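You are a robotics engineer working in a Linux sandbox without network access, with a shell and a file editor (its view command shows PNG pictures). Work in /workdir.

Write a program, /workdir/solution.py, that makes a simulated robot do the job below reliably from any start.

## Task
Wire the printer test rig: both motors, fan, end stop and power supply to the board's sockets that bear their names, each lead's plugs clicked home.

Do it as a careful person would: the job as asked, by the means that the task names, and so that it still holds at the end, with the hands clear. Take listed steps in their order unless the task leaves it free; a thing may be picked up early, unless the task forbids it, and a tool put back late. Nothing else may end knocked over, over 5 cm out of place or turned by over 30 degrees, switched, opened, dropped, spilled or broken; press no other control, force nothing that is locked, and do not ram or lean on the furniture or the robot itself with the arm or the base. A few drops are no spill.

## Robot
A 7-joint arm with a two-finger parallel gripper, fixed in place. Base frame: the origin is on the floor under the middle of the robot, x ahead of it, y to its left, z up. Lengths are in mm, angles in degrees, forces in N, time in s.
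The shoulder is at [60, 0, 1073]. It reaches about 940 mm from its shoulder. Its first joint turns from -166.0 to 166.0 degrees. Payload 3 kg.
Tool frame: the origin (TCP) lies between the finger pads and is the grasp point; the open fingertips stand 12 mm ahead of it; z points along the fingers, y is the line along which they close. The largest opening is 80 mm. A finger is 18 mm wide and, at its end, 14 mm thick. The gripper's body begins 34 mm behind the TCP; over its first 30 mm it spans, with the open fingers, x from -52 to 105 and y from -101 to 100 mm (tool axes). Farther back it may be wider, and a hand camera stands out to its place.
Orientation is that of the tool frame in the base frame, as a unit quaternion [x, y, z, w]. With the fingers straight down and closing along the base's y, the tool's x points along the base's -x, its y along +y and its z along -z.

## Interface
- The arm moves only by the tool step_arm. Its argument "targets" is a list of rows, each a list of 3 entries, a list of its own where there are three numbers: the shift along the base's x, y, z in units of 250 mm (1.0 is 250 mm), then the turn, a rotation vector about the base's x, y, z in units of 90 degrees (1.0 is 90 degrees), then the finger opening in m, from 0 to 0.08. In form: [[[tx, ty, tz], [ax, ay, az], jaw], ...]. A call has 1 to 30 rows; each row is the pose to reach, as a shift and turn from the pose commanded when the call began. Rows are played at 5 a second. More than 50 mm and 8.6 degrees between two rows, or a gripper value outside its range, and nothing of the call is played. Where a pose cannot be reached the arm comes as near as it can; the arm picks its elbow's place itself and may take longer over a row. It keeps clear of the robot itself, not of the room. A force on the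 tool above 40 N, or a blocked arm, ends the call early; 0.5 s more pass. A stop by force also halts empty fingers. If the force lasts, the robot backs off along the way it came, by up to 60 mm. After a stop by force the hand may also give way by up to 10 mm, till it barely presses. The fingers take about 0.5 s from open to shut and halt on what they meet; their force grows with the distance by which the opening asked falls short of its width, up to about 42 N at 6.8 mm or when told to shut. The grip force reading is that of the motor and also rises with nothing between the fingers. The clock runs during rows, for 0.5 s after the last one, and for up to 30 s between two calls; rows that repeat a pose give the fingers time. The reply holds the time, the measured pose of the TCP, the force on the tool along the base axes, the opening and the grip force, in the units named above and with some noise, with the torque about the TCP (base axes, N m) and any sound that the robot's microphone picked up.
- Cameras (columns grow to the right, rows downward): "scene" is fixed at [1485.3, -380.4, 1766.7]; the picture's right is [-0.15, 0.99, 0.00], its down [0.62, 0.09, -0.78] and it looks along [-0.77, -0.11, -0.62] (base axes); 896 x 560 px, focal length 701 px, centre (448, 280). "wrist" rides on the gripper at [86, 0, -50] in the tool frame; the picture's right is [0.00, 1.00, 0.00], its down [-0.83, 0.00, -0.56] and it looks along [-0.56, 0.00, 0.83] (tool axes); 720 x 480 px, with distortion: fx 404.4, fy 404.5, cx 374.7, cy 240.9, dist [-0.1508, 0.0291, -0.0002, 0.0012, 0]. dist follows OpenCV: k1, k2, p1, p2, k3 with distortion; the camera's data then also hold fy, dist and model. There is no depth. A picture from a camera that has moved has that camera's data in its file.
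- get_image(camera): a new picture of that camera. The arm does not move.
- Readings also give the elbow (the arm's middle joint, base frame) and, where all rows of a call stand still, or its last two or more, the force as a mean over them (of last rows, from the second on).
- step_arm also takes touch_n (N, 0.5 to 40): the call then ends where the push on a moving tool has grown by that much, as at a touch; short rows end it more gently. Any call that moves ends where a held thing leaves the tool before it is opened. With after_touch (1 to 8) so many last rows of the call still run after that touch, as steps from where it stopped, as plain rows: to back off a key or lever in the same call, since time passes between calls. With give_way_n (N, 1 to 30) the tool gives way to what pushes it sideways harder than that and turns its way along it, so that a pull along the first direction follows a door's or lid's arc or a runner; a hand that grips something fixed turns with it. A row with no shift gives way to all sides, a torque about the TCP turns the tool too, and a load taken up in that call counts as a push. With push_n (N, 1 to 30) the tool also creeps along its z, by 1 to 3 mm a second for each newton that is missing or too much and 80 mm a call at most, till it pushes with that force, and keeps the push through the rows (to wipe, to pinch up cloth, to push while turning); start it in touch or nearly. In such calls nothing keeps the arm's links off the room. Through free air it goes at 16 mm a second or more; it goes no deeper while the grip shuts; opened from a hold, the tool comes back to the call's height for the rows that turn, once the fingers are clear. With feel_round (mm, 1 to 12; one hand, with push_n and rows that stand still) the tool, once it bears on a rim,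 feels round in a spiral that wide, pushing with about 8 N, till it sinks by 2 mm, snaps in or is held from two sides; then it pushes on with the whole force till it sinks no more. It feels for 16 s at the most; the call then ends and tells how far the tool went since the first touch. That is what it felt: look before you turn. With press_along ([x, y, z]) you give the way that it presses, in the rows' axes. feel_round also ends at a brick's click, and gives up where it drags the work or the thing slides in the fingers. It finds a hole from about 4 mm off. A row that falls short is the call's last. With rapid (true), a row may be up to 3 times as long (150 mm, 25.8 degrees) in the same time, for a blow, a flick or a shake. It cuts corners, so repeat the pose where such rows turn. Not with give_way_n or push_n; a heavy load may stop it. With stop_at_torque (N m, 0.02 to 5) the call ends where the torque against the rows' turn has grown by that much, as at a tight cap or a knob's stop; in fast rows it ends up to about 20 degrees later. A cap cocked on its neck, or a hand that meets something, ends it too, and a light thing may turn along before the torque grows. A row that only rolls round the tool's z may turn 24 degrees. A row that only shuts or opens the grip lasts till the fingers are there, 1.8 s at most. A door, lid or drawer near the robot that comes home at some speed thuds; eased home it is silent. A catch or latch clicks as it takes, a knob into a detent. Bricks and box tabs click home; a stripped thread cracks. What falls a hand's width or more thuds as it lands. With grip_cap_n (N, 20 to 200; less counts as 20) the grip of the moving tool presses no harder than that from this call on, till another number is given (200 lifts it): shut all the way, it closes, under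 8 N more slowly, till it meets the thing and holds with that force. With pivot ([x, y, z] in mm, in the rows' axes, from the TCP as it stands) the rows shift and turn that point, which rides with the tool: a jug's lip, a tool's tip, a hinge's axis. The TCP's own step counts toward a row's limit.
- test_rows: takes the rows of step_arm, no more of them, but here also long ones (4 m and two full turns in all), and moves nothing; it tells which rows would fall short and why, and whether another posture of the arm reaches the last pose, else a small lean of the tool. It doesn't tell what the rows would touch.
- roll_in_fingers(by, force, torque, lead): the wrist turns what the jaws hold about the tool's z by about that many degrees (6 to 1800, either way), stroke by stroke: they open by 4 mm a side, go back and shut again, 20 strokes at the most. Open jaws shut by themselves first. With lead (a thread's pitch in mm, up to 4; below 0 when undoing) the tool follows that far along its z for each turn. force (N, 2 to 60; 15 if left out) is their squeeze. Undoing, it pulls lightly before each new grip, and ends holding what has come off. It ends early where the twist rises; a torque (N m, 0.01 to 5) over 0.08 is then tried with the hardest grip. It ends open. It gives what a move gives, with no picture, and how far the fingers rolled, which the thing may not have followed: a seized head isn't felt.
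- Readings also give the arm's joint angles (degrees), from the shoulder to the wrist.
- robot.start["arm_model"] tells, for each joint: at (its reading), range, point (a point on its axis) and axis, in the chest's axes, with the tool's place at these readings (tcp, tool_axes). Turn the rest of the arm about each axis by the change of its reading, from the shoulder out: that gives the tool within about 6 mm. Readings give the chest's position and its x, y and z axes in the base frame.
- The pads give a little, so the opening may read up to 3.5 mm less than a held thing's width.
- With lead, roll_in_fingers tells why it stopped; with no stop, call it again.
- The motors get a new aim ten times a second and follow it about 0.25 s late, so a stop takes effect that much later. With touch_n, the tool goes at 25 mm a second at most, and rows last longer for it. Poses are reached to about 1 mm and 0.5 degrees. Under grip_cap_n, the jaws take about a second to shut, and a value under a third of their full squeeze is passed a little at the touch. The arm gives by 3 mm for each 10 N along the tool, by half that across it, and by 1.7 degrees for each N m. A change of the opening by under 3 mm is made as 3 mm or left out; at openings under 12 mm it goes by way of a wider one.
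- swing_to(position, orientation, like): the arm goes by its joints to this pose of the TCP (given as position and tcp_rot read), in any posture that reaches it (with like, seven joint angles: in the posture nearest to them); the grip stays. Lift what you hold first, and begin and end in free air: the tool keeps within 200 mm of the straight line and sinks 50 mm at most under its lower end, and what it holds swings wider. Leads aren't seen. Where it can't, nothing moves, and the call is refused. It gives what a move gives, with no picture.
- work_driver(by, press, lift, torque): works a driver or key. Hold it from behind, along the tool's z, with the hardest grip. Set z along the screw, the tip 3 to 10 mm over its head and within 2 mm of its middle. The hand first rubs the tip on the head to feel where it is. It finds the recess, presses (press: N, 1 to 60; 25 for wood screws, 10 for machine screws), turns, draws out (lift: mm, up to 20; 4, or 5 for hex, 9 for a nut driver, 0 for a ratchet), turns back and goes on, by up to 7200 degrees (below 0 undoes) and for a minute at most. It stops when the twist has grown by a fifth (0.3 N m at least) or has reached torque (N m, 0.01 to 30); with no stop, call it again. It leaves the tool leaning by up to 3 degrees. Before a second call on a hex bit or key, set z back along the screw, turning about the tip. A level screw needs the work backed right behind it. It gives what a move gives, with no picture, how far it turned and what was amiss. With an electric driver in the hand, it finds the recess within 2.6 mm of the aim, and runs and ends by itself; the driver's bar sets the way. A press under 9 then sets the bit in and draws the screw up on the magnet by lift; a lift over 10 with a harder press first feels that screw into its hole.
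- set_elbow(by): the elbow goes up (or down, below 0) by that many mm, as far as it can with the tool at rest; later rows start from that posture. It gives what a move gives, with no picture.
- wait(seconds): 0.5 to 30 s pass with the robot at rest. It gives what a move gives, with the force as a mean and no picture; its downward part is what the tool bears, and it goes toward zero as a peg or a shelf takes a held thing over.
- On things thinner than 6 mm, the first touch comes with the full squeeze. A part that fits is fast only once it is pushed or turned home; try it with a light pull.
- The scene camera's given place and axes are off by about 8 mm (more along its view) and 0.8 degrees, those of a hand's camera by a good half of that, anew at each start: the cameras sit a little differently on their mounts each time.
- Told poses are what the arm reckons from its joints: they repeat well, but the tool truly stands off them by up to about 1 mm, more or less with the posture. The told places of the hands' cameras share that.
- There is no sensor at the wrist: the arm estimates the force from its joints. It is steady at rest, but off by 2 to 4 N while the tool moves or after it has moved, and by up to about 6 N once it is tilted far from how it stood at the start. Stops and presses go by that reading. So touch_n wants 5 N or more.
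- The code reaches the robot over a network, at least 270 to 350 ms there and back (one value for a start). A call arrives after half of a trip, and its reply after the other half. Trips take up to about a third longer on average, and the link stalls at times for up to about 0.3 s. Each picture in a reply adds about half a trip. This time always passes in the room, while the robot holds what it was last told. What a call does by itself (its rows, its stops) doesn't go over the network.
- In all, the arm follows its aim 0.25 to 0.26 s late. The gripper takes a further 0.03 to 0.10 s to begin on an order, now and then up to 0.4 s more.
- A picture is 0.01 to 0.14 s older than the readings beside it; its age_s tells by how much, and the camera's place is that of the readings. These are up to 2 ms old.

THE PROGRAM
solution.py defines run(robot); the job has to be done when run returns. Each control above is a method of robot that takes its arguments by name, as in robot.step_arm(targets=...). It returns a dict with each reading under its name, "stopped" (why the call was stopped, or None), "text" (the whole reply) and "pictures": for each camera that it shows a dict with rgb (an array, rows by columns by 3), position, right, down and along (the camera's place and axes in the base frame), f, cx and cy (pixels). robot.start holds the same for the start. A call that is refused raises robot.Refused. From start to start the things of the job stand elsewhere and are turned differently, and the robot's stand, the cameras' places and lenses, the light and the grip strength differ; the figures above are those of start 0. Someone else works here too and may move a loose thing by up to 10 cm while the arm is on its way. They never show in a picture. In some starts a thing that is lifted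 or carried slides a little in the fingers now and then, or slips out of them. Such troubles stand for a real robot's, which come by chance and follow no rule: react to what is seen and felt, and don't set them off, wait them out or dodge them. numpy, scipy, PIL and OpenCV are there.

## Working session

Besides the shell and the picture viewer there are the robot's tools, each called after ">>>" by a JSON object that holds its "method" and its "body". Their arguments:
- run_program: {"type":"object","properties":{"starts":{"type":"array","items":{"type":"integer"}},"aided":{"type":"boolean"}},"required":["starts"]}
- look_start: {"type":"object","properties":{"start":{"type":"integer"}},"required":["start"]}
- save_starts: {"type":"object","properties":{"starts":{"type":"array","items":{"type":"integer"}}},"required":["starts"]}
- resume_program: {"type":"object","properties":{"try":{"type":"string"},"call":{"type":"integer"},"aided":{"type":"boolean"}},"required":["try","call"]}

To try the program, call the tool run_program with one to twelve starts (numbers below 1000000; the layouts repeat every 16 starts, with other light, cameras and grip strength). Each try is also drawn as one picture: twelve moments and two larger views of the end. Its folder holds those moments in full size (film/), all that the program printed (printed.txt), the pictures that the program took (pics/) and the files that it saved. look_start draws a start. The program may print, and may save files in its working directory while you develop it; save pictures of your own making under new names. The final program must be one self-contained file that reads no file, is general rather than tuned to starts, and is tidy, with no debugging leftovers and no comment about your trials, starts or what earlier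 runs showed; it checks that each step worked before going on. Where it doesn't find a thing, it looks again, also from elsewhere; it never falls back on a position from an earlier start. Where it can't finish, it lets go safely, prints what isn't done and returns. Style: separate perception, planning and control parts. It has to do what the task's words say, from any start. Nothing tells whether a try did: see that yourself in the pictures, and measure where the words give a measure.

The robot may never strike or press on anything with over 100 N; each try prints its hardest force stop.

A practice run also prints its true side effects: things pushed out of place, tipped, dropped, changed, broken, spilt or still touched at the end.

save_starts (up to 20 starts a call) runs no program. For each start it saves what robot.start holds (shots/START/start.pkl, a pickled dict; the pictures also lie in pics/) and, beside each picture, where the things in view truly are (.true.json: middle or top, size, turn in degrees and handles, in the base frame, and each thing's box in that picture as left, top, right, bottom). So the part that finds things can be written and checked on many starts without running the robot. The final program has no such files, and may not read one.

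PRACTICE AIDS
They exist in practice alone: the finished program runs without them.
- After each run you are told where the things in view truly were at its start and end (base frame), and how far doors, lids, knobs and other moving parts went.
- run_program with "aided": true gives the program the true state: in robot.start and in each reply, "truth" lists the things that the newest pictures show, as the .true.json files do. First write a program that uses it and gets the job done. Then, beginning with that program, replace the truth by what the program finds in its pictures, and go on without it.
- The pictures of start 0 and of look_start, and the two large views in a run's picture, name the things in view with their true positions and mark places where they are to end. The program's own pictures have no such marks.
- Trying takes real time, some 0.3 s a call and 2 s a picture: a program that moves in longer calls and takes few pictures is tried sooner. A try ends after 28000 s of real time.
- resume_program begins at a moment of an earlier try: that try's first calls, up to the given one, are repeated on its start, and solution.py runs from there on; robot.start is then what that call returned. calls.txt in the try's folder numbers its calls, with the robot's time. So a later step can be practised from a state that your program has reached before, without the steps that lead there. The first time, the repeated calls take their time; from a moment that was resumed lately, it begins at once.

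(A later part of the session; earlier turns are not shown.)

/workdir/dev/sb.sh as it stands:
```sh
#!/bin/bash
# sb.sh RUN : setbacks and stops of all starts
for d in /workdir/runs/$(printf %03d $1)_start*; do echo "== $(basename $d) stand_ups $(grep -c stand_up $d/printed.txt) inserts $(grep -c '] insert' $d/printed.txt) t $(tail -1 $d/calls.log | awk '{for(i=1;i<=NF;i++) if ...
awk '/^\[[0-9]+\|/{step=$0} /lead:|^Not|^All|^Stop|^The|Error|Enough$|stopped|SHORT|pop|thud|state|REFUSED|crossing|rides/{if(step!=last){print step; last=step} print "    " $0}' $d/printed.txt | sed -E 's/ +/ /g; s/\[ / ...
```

>>> {"method": "run_program", "body": {"starts": [464,480,473,474,475,476,477,478,479,481,483,496], "aided": true}}

```text
start 464: the program ran to its end; ended at 1362 s after 693 calls; force stops 0; side effects: none; picture: runs/082_start464/film.png
truly, at the start (base frame, mm): green motor lead middle [735.0, -179.0, 884.0]; green plug middle [744.0, -102.0, 885.0], turned -169.0 degrees; green plug middle [697.0, -113.0, 885.0], turned -169.0 degrees; red fan lead middle [728.0, -249.0, 883.0]; red plug middle [679.0, -190.0, 886.0], turned -121.0 degrees; red plug middle [655.0, -231.0, 885.0], turned -124.0 degrees; yellow power lead middle [422.0, -678.0, 883.0]; yellow plug middle [401.0, -604.0, 885.0], turned -146.0 degrees; yellow plug middle [361.0, -631.0, 885.0], turned -146.0 degrees; white switch lead middle [317.0, -638.0, 883.0]; white plug middle [259.0, -582.0, 885.0], turned -106.0 degrees; white plug middle [246.0, -628.0, 885.0], turned -106.0 degrees; blue motor lead middle [208.0, -751.0, 883.0]; blue plug middle [192.0, -676.0, 885.0], turned -150.0 degrees; blue plug middle [151.0, -700.0, 885.0], turned -150.0 degrees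; frame corner screw middle [560.0, -600.0, 902.0], turned to 0.0 degrees (shut 0.0, open 1440.0)
truly, at the end (base frame, mm): green motor lead middle [539.0, -414.0, 948.0]; green plug middle [524.0, -343.0, 915.0], turned -135.0 degrees; green plug middle [533.0, -452.0, 950.0], turned 45.0 degrees; red fan lead middle [485.0, -430.0, 929.0]; red plug middle [472.0, -484.0, 914.0], turned -136.0 degrees; red plug middle [502.0, -366.0, 915.0], turned 44.0 degrees; yellow power lead middle [562.0, -288.0, 974.0]; yellow plug middle [547.0, -319.0, 915.0], turned -135.0 degrees; yellow plug middle [608.0, -286.0, 940.0], turned 44.0 degrees; white switch lead middle [460.0, -458.0, 962.0]; white plug middle [477.0, -389.0, 915.0], turned -135.0 degrees; white plug middle [410.0, -457.0, 914.0], turned -136.0 degrees; blue motor lead middle [527.0, -415.0, 955.0]; blue plug middle [589.0, -396.0, 950.0], turned -135.0 degrees; blue plug middle [455.0, -413.0, 915.0], turned 45.0 degrees; frame corner screw middle [560.0, -600.0, 902.0], turned to 0.0 degrees (shut 0.0, open 1440.0)
truly, parts that move: frame corner screw turns from 0 (shut) to 1440 (open) degrees: 0 at the start, 0 to 0 on the way, 0 at the end
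                                                                                                                                                                                                                                                                                                                                                                                                                                                                                                                                                                                                                                                                                                                                                                                                                                                                                                                                                                                                                                                                                                                                                                                                                                                                                                                                                                                                                                                                                                                                                                                                                                                                                                                                                                                                                                                                                                                                                                                                                                                                                                                                                                                                                                                                                                                                                                                                                                                                                                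                                                                                                  .

start 480: the program ran to its end; ended at 1213 s after 662 calls; force stops 0; side effects: none; picture: runs/082_start480/film.png
truly, at the start (base frame, mm): green motor lead middle [735.0, -179.0, 884.0]; green plug middle [744.0, -102.0, 885.0], turned -169.0 degrees; green plug middle [697.0, -113.0, 885.0], turned -169.0 degrees; red fan lead middle [728.0, -249.0, 883.0]; red plug middle [679.0, -190.0, 886.0], turned -121.0 degrees; red plug middle [655.0, -231.0, 885.0], turned -124.0 degrees; yellow power lead middle [422.0, -678.0, 883.0]; yellow plug middle [401.0, -604.0, 885.0], turned -146.0 degrees; yellow plug middle [361.0, -631.0, 885.0], turned -146.0 degrees; white switch lead middle [316.0, -638.0, 883.0]; white plug middle [259.0, -582.0, 885.0], turned -106.0 degrees; white plug middle [246.0, -628.0, 885.0], turned -106.0 degrees; blue motor lead middle [208.0, -751.0, 883.0]; blue plug middle [192.0, -676.0, 885.0], turned -150.0 degrees; blue plug middle [151.0, -700.0, 885.0], turned -150.0 degrees
truly, at the end (base frame, mm): green motor lead middle [545.0, -413.0, 955.0]; green plug middle [524.0, -344.0, 915.0], turned -135.0 degrees; green plug middle [533.0, -451.0, 950.0], turned 45.0 degrees; red fan lead middle [514.0, -435.0, 946.0]; red plug middle [472.0, -485.0, 914.0], turned -134.0 degrees; red plug middle [501.0, -366.0, 915.0], turned -136.0 degrees; yellow power lead middle [563.0, -282.0, 970.0]; yellow plug middle [547.0, -319.0, 915.0], turned -135.0 degrees; yellow plug middle [607.0, -286.0, 940.0], turned 45.0 degrees; white switch lead middle [451.0, -439.0, 981.0]; white plug middle [478.0, -389.0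, 915.0], turned -135.0 degrees; white plug middle [410.0, -456.0, 914.0], turned -135.0 degrees; blue motor lead middle [528.0, -422.0, 961.0]; blue plug middle [454.0, -413.0, 915.0], turned -134.0 degrees; blue plug middle [589.0, -396.0, 950.0], turned 45.0 degrees; frame corner screw middle [560.0, -600.0, 902.0], turned to 0.0 degrees (shut 0.0, open 1440.0)
truly, parts that move: frame corner screw turns from 0 (shut) to 1440 (open) degrees: 0 at the start, 0 to 0 on the way, 0 at the end
                                                                                                                                                                                                                                                                                                                                                                                                                                                                                                                                                                                                                                                                                                                                                                                                                                                                                                                                                                                                                                                                                                                                                                                                                                                                                                                                                                                                                                                                                                                                                                                                                                                                                                                                                                                                                                                                                                                                                                          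                                                                                                                                                                                                                                                                                                                                                                                                                                                                                                                                                                                                                        .

start 473: the program ran to its end; ended at 1169 s after 598 calls; force stops 0; side effects: none; picture: runs/082_start473/film.png
truly, at the start (base frame, mm): green motor lead middle [709.0, 219.0, 883.0]; green plug middle [633.0, 229.0, 885.0], turned -80.0 degrees; green plug middle [642.0, 182.0, 885.0], turned -80.0 degrees; red fan lead middle [626.0, 108.0, 883.0]; red plug middle [570.0, 160.0, 885.0], turned -115.0 degrees; red plug middle [550.0, 116.0, 885.0], turned -115.0 degrees; yellow power lead middle [602.0, -334.0, 883.0]; yellow plug middle [526.0, -332.0, 885.0], turned -74.0 degrees; yellow plug middle [539.0, -378.0, 885.0], turned -74.0 degrees; white switch lead middle [696.0, -405.0, 883.0]; white plug middle [620.0, -392.0, 885.0], turned -82.0 degrees; white plug middle [627.0, -440.0, 885.0], turned -82.0 degrees; blue motor lead middle [725.0, -536.0, 883.0]; blue plug middle [659.0, -498.0, 885.0], turned -102.0 degrees; blue plug middle [649.0, -545.0, 885.0], turned -102.0 degrees; glass wash jar middle [790.0, -80.0, 925.0], turned -90.0 degrees
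truly, at the end (base frame, mm): green motor lead middle [632.0, -100.0, 949.0]; green plug middle [647.0, -143.0, 950.0], turned -90.0 degrees; green plug middle [563.0, -72.0, 914.0], turned -90.0 degrees; red fan lead middle [615.0, -145.0, 955.0]; red plug middle [627.0, -209.0, 914.0], turned -91.0 degrees; red plug middle [563.0, -105.0, 915.0], turned -91.0 degrees; yellow power lead middle [569.0, -6.0, 966.0]; yellow plug middle [562.0, -39.0, 915.0], turned -90.0 degrees; yellow plug middle [583.0, 28.0, 940.0], turned 90.0 degrees; white switch lead middle [594.0, -196.0, 971.0]; white plug middle [564.0, -138.0, 915.0], turned -90.0 degrees; white plug middle [562.0, -233.0, 914.0], turned -90.0 degrees; blue motor lead middle [614.0, -123.0, 959.0]; blue plug middle [646.0, -64.0, 950.0], turned -90.0 degrees; blue plug middle [563.0, -171.0, 915.0], turned 90.0 degrees; frame corner screw middle [770.0, -228.0, 902.0], turned to 0.0 degrees (shut 0.0, open 1440.0)
truly, parts that move: frame corner screw turns from 0 (shut) to 1440 (open) degrees: 0 at the start, 0 to 0 on the way, 0 at the end
                                                                                                                                                                                                                                                                                                                                                                                                                                                                                                                                                                                                                                                                                                                                                                                                                                                                                                                                                                                                                                                                                                                                                                                                                                                                                                                     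                                                                                                                                                                                                                                                                                                                                                                                                                                                                                                                                                                                                                                                                                                                                                                                                                                                                                                                                                                                                                                                                                                                                                                                                                                                                             .

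start 474: the program ran to its end; ended at 1338 s after 688 calls; force stops 0; side effects: none; picture: runs/082_start474/film.png
truly, at the start (base frame, mm): green motor lead middle [788.0, 383.0, 883.0]; green plug middle [728.0, 431.0, 885.0], turned -111.0 degrees; green plug middle [711.0, 387.0, 885.0], turned -111.0 degrees; red fan lead middle [684.0, 357.0, 883.0]; red plug middle [613.0, 390.0, 885.0], turned -91.0 degrees; red plug middle [612.0, 342.0, 885.0], turned -91.0 degrees; yellow power lead middle [838.0, -138.0, 883.0]; yellow plug middle [763.0, -118.0, 885.0], turned -86.0 degrees; yellow plug middle [767.0, -165.0, 885.0], turned -86.0 degrees; white switch lead middle [734.0, -273.0, 883.0]; white plug middle [683.0, -212.0, 885.0], turned -125.0 degrees; white plug middle [662.0, -255.0, 885.0], turned -124.0 degrees; blue motor lead middle [801.0, -321.0, 883.0]; blue plug middle [726.0, -329.0, 886.0], turned -65.0 degrees; blue plug middle [744.0, -374.0, 885.0], turned -62.0 degrees
truly, at the end (base frame, mm): green motor lead middle [731.0, 97.0, 947.0]; green plug middle [745.0, 57.0, 950.0], turned -90.0 degrees; green plug middle [664.0, 128.0, 915.0], turned -91.0 degrees; red fan lead middle [715.0, 54.0, 951.0]; red plug middle [725.0, -9.0, 914.0], turned -90.0 degrees; red plug middle [663.0, 95.0, 915.0], turned -91.0 degrees; yellow power lead middle [665.0, 182.0, 975.0]; yellow plug middle [664.0, 161.0, 915.0], turned -90.0 degrees; yellow plug middle [682.0, 228.0, 940.0], turned 90.0 degrees; white switch lead middle [675.0, 13.0, 984.0]; white plug middle [663.0, 63.0, 915.0], turned -90.0 degrees; white plug middle [662.0, -33.0, 914.0], turned -90.0 degrees; blue motor lead middle [713.0, 80.0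, 954.0]; blue plug middle [745.0, 137.0, 950.0], turned -90.0 degrees; blue plug middle [663.0, 28.0, 915.0], turned 90.0 degrees; frame corner screw middle [870.0, -28.0, 902.0], turned to 0.0 degrees (shut 0.0, open 1440.0)
truly, parts that move: frame corner screw turns from 0 (shut) to 1440 (open) degrees: 0 at the start, 0 to 0 on the way, 0 at the end; spares case latch slides from 0 (shut) to 26 (open) mm: 0 at the start, 0 to 0 on the way, 0 at the end
                                                                                                                                                                                                                                                                                                                                                                                                                                                                                                                                                                                                                                                                                                                                                                                                                                                                                                                                                                                                                                                                                                                                                                                                                                                                                                                                                                                                                                                                                                                                                                                                                                                                                                                                                                                                                                                                                                                                                                                                             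                                                                                                                                                                                                                                                                                                                                                                                                                                                                                                                                                                                     .

start 475: the program ran to its end; ended at 1075 s after 543 calls; force stops 0; side effects: none; picture: runs/082_start475/film.png
truly, at the start (base frame, mm): green motor lead middle [764.0, 354.0, 883.0]; green plug middle [704.0, 403.0, 885.0], turned -111.0 degrees; green plug middle [687.0, 358.0, 885.0], turned -111.0 degrees; red fan lead middle [697.0, 300.0, 883.0]; red plug middle [622.0, 314.0, 885.0], turned -82.0 degrees; red plug middle [629.0, 267.0, 885.0], turned -82.0 degrees; yellow power lead middle [681.0, -181.0, 883.0]; yellow plug middle [608.0, -159.0, 885.0], turned -88.0 degrees; yellow plug middle [609.0, -207.0, 885.0], turned -88.0 degrees; white switch lead middle [693.0, -255.0, 883.0]; white plug middle [617.0, -267.0, 885.0], turned -63.0 degrees; white plug middle [639.0, -310.0, 885.0], turned -63.0 degrees; blue motor lead middle [759.0, -401.0, 883.0]; blue plug middle [694.0, -360.0, 885.0], turned -104.0 degrees; blue plug middle [683.0, -407.0, 885.0], turned -104.0 degrees; glass wash jar middle [840.0, 70.0, 925.0], turned -90.0 degrees
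truly, at the end (base frame, mm): green motor lead middle [682.0, 44.0, 947.0]; green plug middle [696.0, 7.0, 950.0], turned -90.0 degrees; green plug middle [613.0, 78.0, 915.0], turned -91.0 degrees; red fan lead middle [666.0, 7.0, 953.0]; red plug middle [677.0, -59.0, 914.0], turned -89.0 degrees; red plug middle [613.0, 45.0, 915.0], turned -91.0 degrees; yellow power lead middle [606.0, 138.0, 973.0]; yellow plug middle [613.0, 111.0, 915.0], turned -90.0 degrees; yellow plug middle [632.0, 178.0, 940.0], turned 90.0 degrees; white switch lead middle [652.0, -46.0, 956.0]; white plug middle [613.0, 12.0, 915.0], turned -91.0 degrees; white plug middle [613.0, -83.0, 914.0], turned -91.0 degrees; blue motor lead middle [664.0, 32.0, 957.0]; blue plug middle [696.0, 87.0, 950.0], turned -91.0 degrees; blue plug middle [613.0, -22.0, 915.0], turned 89.0 degrees; frame corner screw middle [820.0, -78.0, 902.0], turned to 0.0 degrees (shut 0.0, open 1440.0)
truly, parts that move: frame corner screw turns from 0 (shut) to 1440 (open) degrees: 0 at the start, 0 to 0 on the way, 0 at the end
                                                                                                                                                                                                                                                                                                                                                                                                                                                                                                                                                                                                                                                                                                                                                                                                                                                                                                                                                                                                                                                                                                                                                                                                                                                                                                                                        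                                                                                                                                                                                                                                                                                                                                                                                                                                                                                                                                                                                                                                                                                                                                                                                                                                                                                                                                                                                                                                                                                                                                                                                                                                                          .

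start 476: the program ran to its end; ended at 1086 s after 579 calls; force stops 0; side effects: none; picture: runs/082_start476/film.png
truly, at the start (base frame, mm): green motor lead middle [592.0, 453.0, 883.0]; green plug middle [517.0, 468.0, 885.0], turned -84.0 degrees; green plug middle [522.0, 421.0, 885.0], turned -84.0 degrees; red fan lead middle [670.0, 309.0, 883.0]; red plug middle [616.0, 364.0, 885.0], turned -118.0 degrees; red plug middle [594.0, 321.0, 885.0], turned -118.0 degrees; yellow power lead middle [607.0, -143.0, 883.0]; yellow plug middle [540.0, -106.0, 885.0], turned -101.0 degrees; yellow plug middle [531.0, -153.0, 885.0], turned -101.0 degrees; white switch lead middle [748.0, -223.0, 883.0]; white plug middle [672.0, -210.0, 885.0], turned -82.0 degrees; white plug middle [679.0, -257.0, 885.0], turned -82.0 degrees; blue motor lead middle [750.0, -308.0, 883.0]; blue plug middle [674.0, -300.0, 885.0], turned -78.0 degrees; blue plug middle [684.0, -347.0, 885.0], turned -78.0 degrees
truly, at the end (base frame, mm): green motor lead middle [630.0, 95.0, 946.0]; green plug middle [646.0, 57.0, 950.0], turned -90.0 degrees; green plug middle [563.0, 128.0, 915.0], turned -90.0 degrees; red fan lead middle [615.0, 56.0, 955.0]; red plug middle [626.0, -9.0, 914.0], turned -90.0 degrees; red plug middle [563.0, 95.0, 915.0], turned -91.0 degrees; yellow power lead middle [558.0, 186.0, 973.0]; yellow plug middle [563.0, 161.0, 915.0], turned -90.0 degrees; yellow plug middle [582.0, 228.0, 939.0], turned 90.0 degrees; white switch lead middle [585.0, 30.0, 941.0]; white plug middle [562.0, 62.0, 915.0], turned -90.0 degrees; white plug middle [562.0, -33.0, 914.0], turned 90.0 degrees; blue motor lead middle [614.0, 78.0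, 958.0]; blue plug middle [646.0, 137.0, 950.0], turned -90.0 degrees; blue plug middle [563.0, 29.0, 915.0], turned 90.0 degrees; frame corner screw middle [770.0, -28.0, 902.0], turned to 0.0 degrees (shut 0.0, open 1440.0)
truly, parts that move: frame corner screw turns from 0 (shut) to 1440 (open) degrees: 0 at the start, 0 to 0 on the way, 0 at the end
                                                                                                                                                                                                                                                                                                                                                                                                                                                                                                                                                                                                                                                                                                                                                                                                                                                                                                                                                                                                                                                                                                                                                                                                                                                                                                                                                                                                                                                                                                                                                                                                                                                                                                                                                                                                                                                                                                                                                                                                                                                                                                                      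                                                                                                                                                                                                                                                                                                                                                                                                                                                                            .

start 477: the program ran to its end; ended at 2073 s after 1160 calls; force stops 0; side effects: none; picture: runs/082_start477/film.png
truly, at the start (base frame, mm): green motor lead middle [748.0, 412.0, 883.0]; green plug middle [671.0, 410.0, 885.0], turned -70.0 degrees; green plug middle [687.0, 365.0, 885.0], turned -70.0 degrees; red fan lead middle [776.0, 268.0, 883.0]; red plug middle [703.0, 293.0, 885.0], turned -91.0 degrees; red plug middle [703.0, 245.0, 885.0], turned -91.0 degrees; yellow power lead middle [635.0, -220.0, 883.0]; yellow plug middle [564.0, -192.0, 885.0], turned -94.0 degrees; yellow plug middle [561.0, -240.0, 885.0], turned -94.0 degrees; white switch lead middle [658.0, -323.0, 883.0]; white plug middle [604.0, -308.0, 885.0], turned -118.0 degrees; white plug middle [582.0, -351.0, 885.0], turned -118.0 degrees; blue motor lead middle [717.0, -401.0, 883.0]; blue plug middle [665.0, -345.0, 886.0], turned -119.0 degrees; blue plug middle [642.0, -387.0, 885.0], turned -119.0 degrees
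truly, at the end (base frame, mm): green motor lead middle [682.0, 49.0, 951.0]; green plug middle [697.0, 7.0, 950.0], turned -90.0 degrees; green plug middle [613.0, 78.0, 915.0], turned -90.0 degrees; red fan lead middle [666.0, 7.0, 942.0]; red plug middle [675.0, -59.0, 914.0], turned -90.0 degrees; red plug middle [613.0, 46.0, 915.0], turned -91.0 degrees; yellow power lead middle [599.0, 146.0, 972.0]; yellow plug middle [612.0, 111.0, 915.0], turned -90.0 degrees; yellow plug middle [632.0, 178.0, 940.0], turned 90.0 degrees; white switch lead middle [648.0, -17.0, 949.0]; white plug middle [613.0, 12.0, 915.0], turned -90.0 degrees; white plug middle [612.0, -83.0, 914.0], turned -90.0 degrees; blue motor lead middle [642.0, 34.0, 963.0]; blue plug middle [696.0, 87.0, 950.0], turned 90.0 degrees; blue plug middle [613.0, -22.0, 915.0], turned 91.0 degrees; frame corner screw middle [820.0, -78.0, 902.0], turned to 0.0 degrees (shut 0.0, open 1440.0)
truly, parts that move: frame corner screw turns from 0 (shut) to 1440 (open) degrees: 0 at the start, 0 to 0 on the way, 0 at the end; spares case latch slides from 0 (shut) to 26 (open) mm: 0 at the start, 0 to 0 on the way, 0 at the end
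                                                                                                                                                                                                                                                                                                                                                                                                                                                                                                                                                                                                                                                                                                                                                                                                                                                                                                                                                                                                                                                                                                                                                                                                                                                                                                                                                                                                                                                                                                                                                                                                                                                                                                                                                                                                                                                                                                                                                                                                                                                                                                                                                                                                                                                                                                                                                                                                                                                                                                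                                                                                                  .

start 478: the program ran to its end; ended at 1120 s after 606 calls; force stops 0; side effects: none; picture: runs/082_start478/film.png
truly, at the start (base frame, mm): green motor lead middle [780.0, 417.0, 883.0]; green plug middle [710.0, 448.0, 885.0], turned -96.0 degrees; green plug middle [705.0, 400.0, 885.0], turned -96.0 degrees; red fan lead middle [815.0, 330.0, 883.0]; red plug middle [743.0, 357.0, 885.0], turned -92.0 degrees; red plug middle [742.0, 309.0, 885.0], turned -92.0 degrees; yellow power lead middle [750.0, -186.0, 883.0]; yellow plug middle [680.0, -153.0, 885.0], turned -97.0 degrees; yellow plug middle [674.0, -201.0, 885.0], turned -97.0 degrees; white switch lead middle [885.0, -230.0, 883.0]; white plug middle [814.0, -205.0, 885.0], turned -90.0 degrees; white plug middle [810.0, -252.0, 885.0], turned -92.0 degrees; blue motor lead middle [770.0, -316.0, 883.0]; blue plug middle [697.0, -339.0, 885.0], turned -54.0 degrees; blue plug middle [725.0, -378.0, 885.0], turned -54.0 degrees
truly, at the end (base frame, mm): green motor lead middle [781.0, 97.0, 949.0]; green plug middle [796.0, 57.0, 950.0], turned -90.0 degrees; green plug middle [713.0, 127.0, 915.0], turned -90.0 degrees; red fan lead middle [766.0, 57.0, 952.0]; red plug middle [775.0, -9.0, 914.0], turned -90.0 degrees; red plug middle [713.0, 95.0, 915.0], turned -91.0 degrees; yellow power lead middle [732.0, 180.0, 981.0]; yellow plug middle [713.0, 161.0, 915.0], turned -90.0 degrees; yellow plug middle [731.0, 228.0, 940.0], turned 90.0 degrees; white switch lead middle [722.0, 13.0, 936.0]; white plug middle [714.0, 62.0, 915.0], turned -90.0 degrees;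 white plug middle [712.0, -34.0, 914.0], turned 91.0 degrees; blue motor lead middle [760.0, 78.0, 954.0]; blue plug middle [796.0, 136.0, 951.0], turned -90.0 degrees; blue plug middle [713.0, 29.0, 915.0], turned 91.0 degrees; frame corner screw middle [920.0, -28.0, 902.0], turned to 0.0 degrees (shut 0.0, open 1440.0)
truly, parts that move: frame corner screw turns from 0 (shut) to 1440 (open) degrees: 0 at the start, 0 to 0 on the way, 0 at the end
                                                                                                                                                                                                                                                                                                                                                                                                                                                                                                                                                                                                                                                                                                                                                                                                                                                                                                                                                                                                                                                                                                                                                                                                                                                                                                                                                                                                                                                                                                                                                                                                                                                                                                                                                                                                                                                                                                                                                                                                                    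                                                                                                                                                                                                                                                                                                                                                                                                                                                                                                                                                                              .

start 479: the program ran to its end; ended at 1018 s after 548 calls; force stops 0; side effects: none; picture: runs/082_start479/film.png
truly, at the start (base frame, mm): green motor lead middle [731.0, 333.0, 883.0]; green plug middle [655.0, 337.0, 885.0], turned -75.0 degrees; green plug middle [667.0, 291.0, 885.0], turned -75.0 degrees; red fan lead middle [649.0, 212.0, 883.0]; red plug middle [600.0, 271.0, 885.0], turned -122.0 degrees; red plug middle [575.0, 231.0, 885.0], turned -123.0 degrees; yellow power lead middle [677.0, -259.0, 883.0]; yellow plug middle [601.0, -246.0, 885.0], turned -82.0 degrees; yellow plug middle [608.0, -293.0, 885.0], turned -82.0 degrees; white switch lead middle [752.0, -376.0, 883.0]; white plug middle [689.0, -333.0, 885.0], turned -106.0 degrees; white plug middle [675.0, -379.0, 885.0], turned -106.0 degrees; blue motor lead middle [686.0, -502.0, 883.0]; blue plug middle [626.0, -455.0, 885.0], turned -110.0 degrees; blue plug middle [609.0, -500.0, 885.0], turned -110.0 degrees; wire brush middle [840.0, 240.0, 900.0], turned -87.0 degrees
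truly, at the end (base frame, mm): green motor lead middle [682.0, -4.0, 946.0]; green plug middle [696.0, -43.0, 950.0], turned -90.0 degrees; green plug middle [613.0, 27.0, 915.0], turned -91.0 degrees; red fan lead middle [667.0, -44.0, 956.0]; red plug middle [677.0, -109.0, 914.0], turned -90.0 degrees; red plug middle [613.0, -5.0, 915.0], turned -90.0 degrees; yellow power lead middle [607.0, 95.0, 975.0]; yellow plug middle [612.0, 61.0, 915.0], turned -90.0 degrees; yellow plug middle [634.0, 128.0, 940.0], turned 90.0 degrees; white switch lead middle [637.0, -73.0, 934.0]; white plug middle [614.0, -38.0, 915.0], turned -90.0 degrees; white plug middle [612.0, -133.0, 914.0], turned 90.0 degrees; blue motor lead middle [665.0, -23.0, 959.0]; blue plug middle [696.0, 37.0, 950.0], turned -91.0 degrees; blue plug middle [613.0, -71.0, 915.0], turned 90.0 degrees; frame corner screw middle [820.0, -128.0, 902.0], turned to 0.0 degrees (shut 0.0, open 1440.0)
truly, parts that move: frame corner screw turns from 0 (shut) to 1440 (open) degrees: 0 at the start, 0 to 0 on the way, 0 at the end
                                                                                                                                                                                                                                                                                                                                                                                                                                                                                                                                                                                                                                                                                                                                                                                                                                                                                                                                                                                                                                                                                                                                                                                                                                                                                                                                  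                                                                                                                                                                                                                                                                                                                                                                                                                                                                                                                                                                                                                                                                                                                                                                                                                                                                                                                                                                                                                                                                                                                                                                                                                                                                .

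start 481: the program ran to its end; ended at 1256 s after 650 calls; force stops 0; side effects: none; picture: runs/082_start481/film.png
truly, at the start (base frame, mm): green motor lead middle [880.0, 287.0, 883.0]; green plug middle [817.0, 331.0, 885.0], turned -108.0 degrees; green plug middle [803.0, 286.0, 885.0], turned -108.0 degrees; red fan lead middle [808.0, 249.0, 883.0]; red plug middle [737.0, 283.0, 885.0], turned -93.0 degrees; red plug middle [734.0, 235.0, 885.0], turned -93.0 degrees; yellow power lead middle [745.0, -272.0, 883.0]; yellow plug middle [690.0, -255.0, 885.0], turned -116.0 degrees; yellow plug middle [669.0, -298.0, 885.0], turned -116.0 degrees; white switch lead middle [845.0, -304.0, 883.0]; white plug middle [769.0, -289.0, 885.0], turned -84.0 degrees; white plug middle [775.0, -337.0, 885.0], turned -84.0 degrees; blue motor lead middle [745.0, -406.0, 883.0]; blue plug middle [669.0, -415.0, 885.0], turned -65.0 degrees; blue plug middle [689.0, -459.0, 885.0], turned -65.0 degrees
truly, at the end (base frame, mm): green motor lead middle [781.0, -4.0, 947.0]; green plug middle [796.0, -43.0, 949.0], turned -90.0 degrees; green plug middle [713.0, 27.0, 915.0], turned -89.0 degrees; red fan lead middle [763.0, -45.0, 956.0]; red plug middle [775.0, -109.0, 914.0], turned -90.0 degrees; red plug middle [713.0, -5.0, 915.0], turned -90.0 degrees; yellow power lead middle [751.0, 92.0, 954.0]; yellow plug middle [713.0, 61.0, 915.0], turned -90.0 degrees; yellow plug middle [732.0, 128.0, 940.0], turned 90.0 degrees; white switch lead middle [721.0, -91.0, 980.0]; white plug middle [713.0, -38.0, 915.0], turned -90.0 degrees; white plug middle [711.0, -133.0, 914.0], turned 90.0 degrees; blue motor lead middle [762.0,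 -23.0, 958.0]; blue plug middle [796.0, 37.0, 950.0], turned -90.0 degrees; blue plug middle [713.0, -72.0, 915.0], turned 91.0 degrees; frame corner screw middle [920.0, -128.0, 902.0], turned to 0.0 degrees (shut 0.0, open 1440.0)
truly, parts that move: frame corner screw turns from 0 (shut) to 1440 (open) degrees: 0 at the start, 0 to 0 on the way, 0 at the end
                                                                                                                                                                                                                                                                                                                                                                                                                                                                                                                                                                                                                                                                                                                                                                                                                                                                                                                                                                                                                                                                                                                                                                                                                                                                                                                                                                                                                                                                                                                                                                                                                                                                                                                                                                                                                                                                                                                                                                                                                                                                                                               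                                                                                                                                                                                                                                                                                                                                                                                                                                                                                   .

start 483: the program ran to its end; ended at 1063 s after 562 calls; force stops 0; side effects: none; picture: runs/082_start483/film.png
truly, at the start (base frame, mm): green motor lead middle [831.0, 220.0, 883.0]; green plug middle [758.0, 245.0, 885.0], turned -91.0 degrees; green plug middle [757.0, 197.0, 885.0], turned -91.0 degrees; red fan lead middle [721.0, 156.0, 883.0]; red plug middle [646.0, 174.0, 885.0], turned -85.0 degrees; red plug middle [650.0, 126.0, 885.0], turned -85.0 degrees; yellow power lead middle [747.0, -349.0, 883.0]; yellow plug middle [675.0, -318.0, 885.0], turned -97.0 degrees; yellow plug middle [673.0, -366.0, 885.0], turned -96.0 degrees; white switch lead middle [805.0, -394.0, 884.0]; white plug middle [728.0, -386.0, 886.0], turned -78.0 degrees; white plug middle [738.0, -434.0, 885.0], turned -76.0 degrees; blue motor lead middle [689.0, -555.0, 883.0]; blue plug middle [616.0, -533.0, 885.0], turned -89.0 degrees; blue plug middle [617.0, -581.0, 885.0], turned -89.0 degrees
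truly, at the end (base frame, mm): green motor lead middle [724.0, -107.0, 957.0]; green plug middle [663.0, -73.0, 915.0], turned -90.0 degrees; green plug middle [746.0, -143.0, 950.0], turned 91.0 degrees; red fan lead middle [719.0, -145.0, 949.0]; red plug middle [727.0, -209.0, 914.0], turned -90.0 degrees; red plug middle [663.0, -105.0, 915.0], turned -91.0 degrees; yellow power lead middle [656.0, -8.0, 974.0]; yellow plug middle [663.0, -39.0, 915.0], turned -90.0 degrees; yellow plug middle [683.0, 28.0, 940.0], turned 90.0 degrees; white switch lead middle [675.0, -193.0, 981.0]; white plug middle [664.0, -138.0, 916.0], turned -90.0 degrees; white plug middle [661.0, -233.0, 915.0], turned 90.0 degrees; blue motor lead middle [713.0, -118.0, 952.0]; blue plug middle [746.0, -64.0, 950.0], turned -90.0 degrees; blue plug middle [663.0, -172.0, 915.0], turned 91.0 degrees; frame corner screw middle [870.0, -228.0, 902.0], turned to 0.0 degrees (shut 0.0, open 1440.0)
truly, parts that move: frame corner screw turns from 0 (shut) to 1440 (open) degrees: 0 at the start, 0 to 0 on the way, 0 at the end
                                                                                                                                                                                                                                                                                                                                                                                                                                                                                                                                                                                                                                                                                                                                                                                                                                                                                                                                                                                                                                                                                                                                                                                                                                                                                                                       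                                                                                                                                                                                                                                                                                                                                                                                                                                                                                                                                                                                                                                                                                                                                                                                                                                                                                                                                                                                                                                                                                                                                                                                                                                                                           .

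start 496: the program ran to its end; ended at 1058 s after 556 calls; force stops 0; side effects: none; picture: runs/082_start496/film.png
truly, at the start (base frame, mm): green motor lead middle [735.0, -179.0, 884.0]; green plug middle [744.0, -102.0, 885.0], turned -169.0 degrees; green plug middle [697.0, -113.0, 885.0], turned -169.0 degrees; red fan lead middle [728.0, -249.0, 883.0]; red plug middle [679.0, -190.0, 886.0], turned -121.0 degrees; red plug middle [655.0, -231.0, 885.0], turned -124.0 degrees; yellow power lead middle [422.0, -678.0, 883.0]; yellow plug middle [401.0, -604.0, 885.0], turned -146.0 degrees; yellow plug middle [361.0, -631.0, 885.0], turned -146.0 degrees; white switch lead middle [316.0, -638.0, 883.0]; white plug middle [259.0, -582.0, 885.0], turned -106.0 degrees; white plug middle [246.0, -628.0, 885.0], turned -106.0 degrees; blue motor lead middle [208.0, -751.0, 883.0]; blue plug middle [192.0, -676.0, 885.0], turned -150.0 degrees; blue plug middle [151.0, -700.0, 885.0], turned -150.0 degrees
truly, at the end (base frame, mm): green motor lead middle [539.0, -414.0, 952.0]; green plug middle [524.0, -343.0, 915.0], turned -135.0 degrees; green plug middle [532.0, -452.0, 949.0], turned 45.0 degrees; red fan lead middle [508.0, -427.0, 956.0]; red plug middle [471.0, -484.0, 914.0], turned -135.0 degrees; red plug middle [501.0, -366.0, 915.0], turned -137.0 degrees; yellow power lead middle [564.0, -295.0, 974.0]; yellow plug middle [548.0, -320.0, 915.0], turned -135.0 degrees; yellow plug middle [609.0, -286.0, 940.0], turned 45.0 degrees; white switch lead middle [462.0, -454.0, 961.0]; white plug middle [476.0, -389.0, 915.0], turned -135.0 degrees; white plug middle [409.0, -456.0, 914.0], turned -135.0 degrees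; blue motor lead middle [524.0, -415.0, 957.0]; blue plug middle [589.0, -395.0, 950.0], turned -135.0 degrees; blue plug middle [453.0, -414.0, 915.0], turned 46.0 degrees; frame corner screw middle [560.0, -600.0, 902.0], turned to 0.0 degrees (shut 0.0, open 1440.0)
truly, parts that move: frame corner screw turns from 0 (shut) to 1440 (open) degrees: 0 at the start, 0 to 0 on the way, 0 at the end
                                                                                                                                                                                                                                                                                                                                                                                                                                                                                                                                                                                                                                                                                                                                                                                                                                                                                                                                                                                                                                                                                                                                                                                                                                                                                                                                                                                                                                                                                                                                                                                                                                                                                                                                                                                                                                                                                                                                                                                                                                                                          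                                                                                                                                                                                                                                                                                                                                                                                                                                                                                                                        .
```

```bash
cd /workdir; cp -r src dev/src_082; dev/sb.sh 82 22; wc -l src/*
```

```text
== 082_start464 stand_ups 12 inserts 11 t 1361.6
[10|17] pick green board Y MOTOR
 crossing 87 [39.6 262.8 2.5]
 crossing 174 [52.5 259.7 2.5]
[262|501] stand_up red board FAN
 [264] [55.4 153.6 63.3] F [-1.1 3.5 2.9] w 10.2 24.3 STOP4 the force on the tool cha
[274|534] insert red board FAN
 [292] [-0.3 5.9 164.5] F [0.4 1.8 -1.4] w 16.0 0.1 pop
[292|565] shed red 
 state board FAN empty
 fan lead: it has come out of board FAN
[310|605] pick red board FAN
 fan lead: the plug is held by an edge only
[397|780] pick red FAN
 fan lead: the plug has slid in the fingers
[685|1353] check yellow 
 All ten plugs have clicked home.
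== 082_start473 stand_ups 15 inserts 11 t 1168.2
[590|1158] check yellow 
 All ten plugs have clicked home.
== 082_start474 stand_ups 14 inserts 11 t 1337.6
[117|241] pick blue X MOTOR
 X motor lead: the plug has slid in the fingers
[245|478] pick red board FAN
 fan lead: the fingers did not close squarely on the plug
[266|524] pick red board FAN
 fan lead: the fingers did not close squarely on the plug
[281|561] pick red board FAN
 fan lead: the fingers did not close squarely on the plug
[296|598] draw_clear red 
 [304] [-1.9 292.3 23.] F [-0.6 3.3 1.5] w 0.0 33.7 STOP8 the force on the tool cha
[497|980] pick white END STOP
 end stop lead: the plug is no longer seen where it lay
[680|1330] check yellow 
 All ten plugs have clicked home.
== 082_start475 stand_ups 12 inserts 10 t 1073.8
[535|1065] check yellow 
 All ten plugs have clicked home.
== 082_start476 stand_ups 11 inserts 10 t 1085.8
[213|401] pick red board FAN
 fan lead: the plug is not in the hand
[571|1078] check yellow 
 All ten plugs have clicked home.
== 082_start477 stand_ups 16 inserts 12 t 2072.1
[217|397] pick red board FAN
 fan lead: the plug is no longer seen where it lay
[229|418] pick red board FAN
 fan lead: the fingers did not close squarely on the plug
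[250|454] pick red board FAN
 fan lead: the fingers did not close squarely on the plug
[277|495] pinch_cord red 
 fan lead: the cord can not be pinched where it lies
[291|516] pick red board FAN
 fan lead: the fingers did not close squarely on the plug
[312|553] pick red board FAN
 fan lead: the fingers did not close squarely on the plug
[333|590] pick red board FAN
 fan lead: the fingers did not close squarely on the plug
[360|632] pinch_cord red 
 fan lead: the cord can not be pinched where it lies
[374|656] pick red board FAN
 fan lead: the fingers did not close squarely on the plug
[395|691] pick red board FAN
 [408] [153. -153.5 110.8] F [-1.7 0.3 0.6] w 50.0 0.0 SHORT 
 fan lead: a pose is out of reach
[412|721] pick red board FAN
== 082_start478 stand_ups 15 inserts 11 t 1119.8
[598|1112] check yellow 
 All ten plugs have clicked home.
== 082_start479 stand_ups 11 inserts 10 t 1016.9
[540|1009] check yellow 
 All ten plugs have clicked home.
== 082_start480 stand_ups 12 inserts 11 t 1212.2
[10|17] pick green board Y MOTOR
 crossing 86 [39.6 263.1 2.5]
 crossing 174 [52.1 259.9 2.5]
[186|337] stand_up blue board X MOTOR
 X motor lead: the plug is not in the hand
 [200] [62.2 -90.4 61.3] F [0.6 -0.1 -0.1] w 0.0 19.5 STOP1 the held thing left the t
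[203|368] pick blue board X MOTOR
 X motor lead: no plug can be gripped where it lies
[211|381] unplug blue X MOTOR
 [216] [79.9 41.8 101.8] F [1.1 -1.1 0.9] w 15.3 25.4 pop
[416|762] put_down yellow 
 [417] [102. -239. 140.5] F [0.8 -0.5 1.8] w 0.0 19.1 STOP4 the held thing left the t
 power lead: STOP4 the held thing left the t
[654|1204] check yellow 
 All ten plugs have clicked home.
== 082_start481 stand_ups 11 inserts 13 t 1255.4
[563|1090] insert yellow POWER SUPPLY
 power lead: the plug did not click home
[642|1244] check yellow 
 All ten plugs have clicked home.
== 082_start483 stand_ups 11 inserts 10 t 1062.3
[554|1055] check yellow 
 All ten plugs have clicked home.
== 082_start496 stand_ups 12 inserts 10 t 1057.8
[10|16] pick green board Y MOTOR
 crossing 86 [41.6 263.2 2.5]
 crossing 178 [53.5 260. 2.5]
[548|1050] check yellow 
 All ten plugs have clicked home.
   201 src/a_model.py
   218 src/b1_percept.py
   313 src/b2_plugs.py
   123 src/b3_held.py
   429 src/c_plan.py
    89 src/d_ctrl.py
   698 src/e_job.py
  2071 total
```

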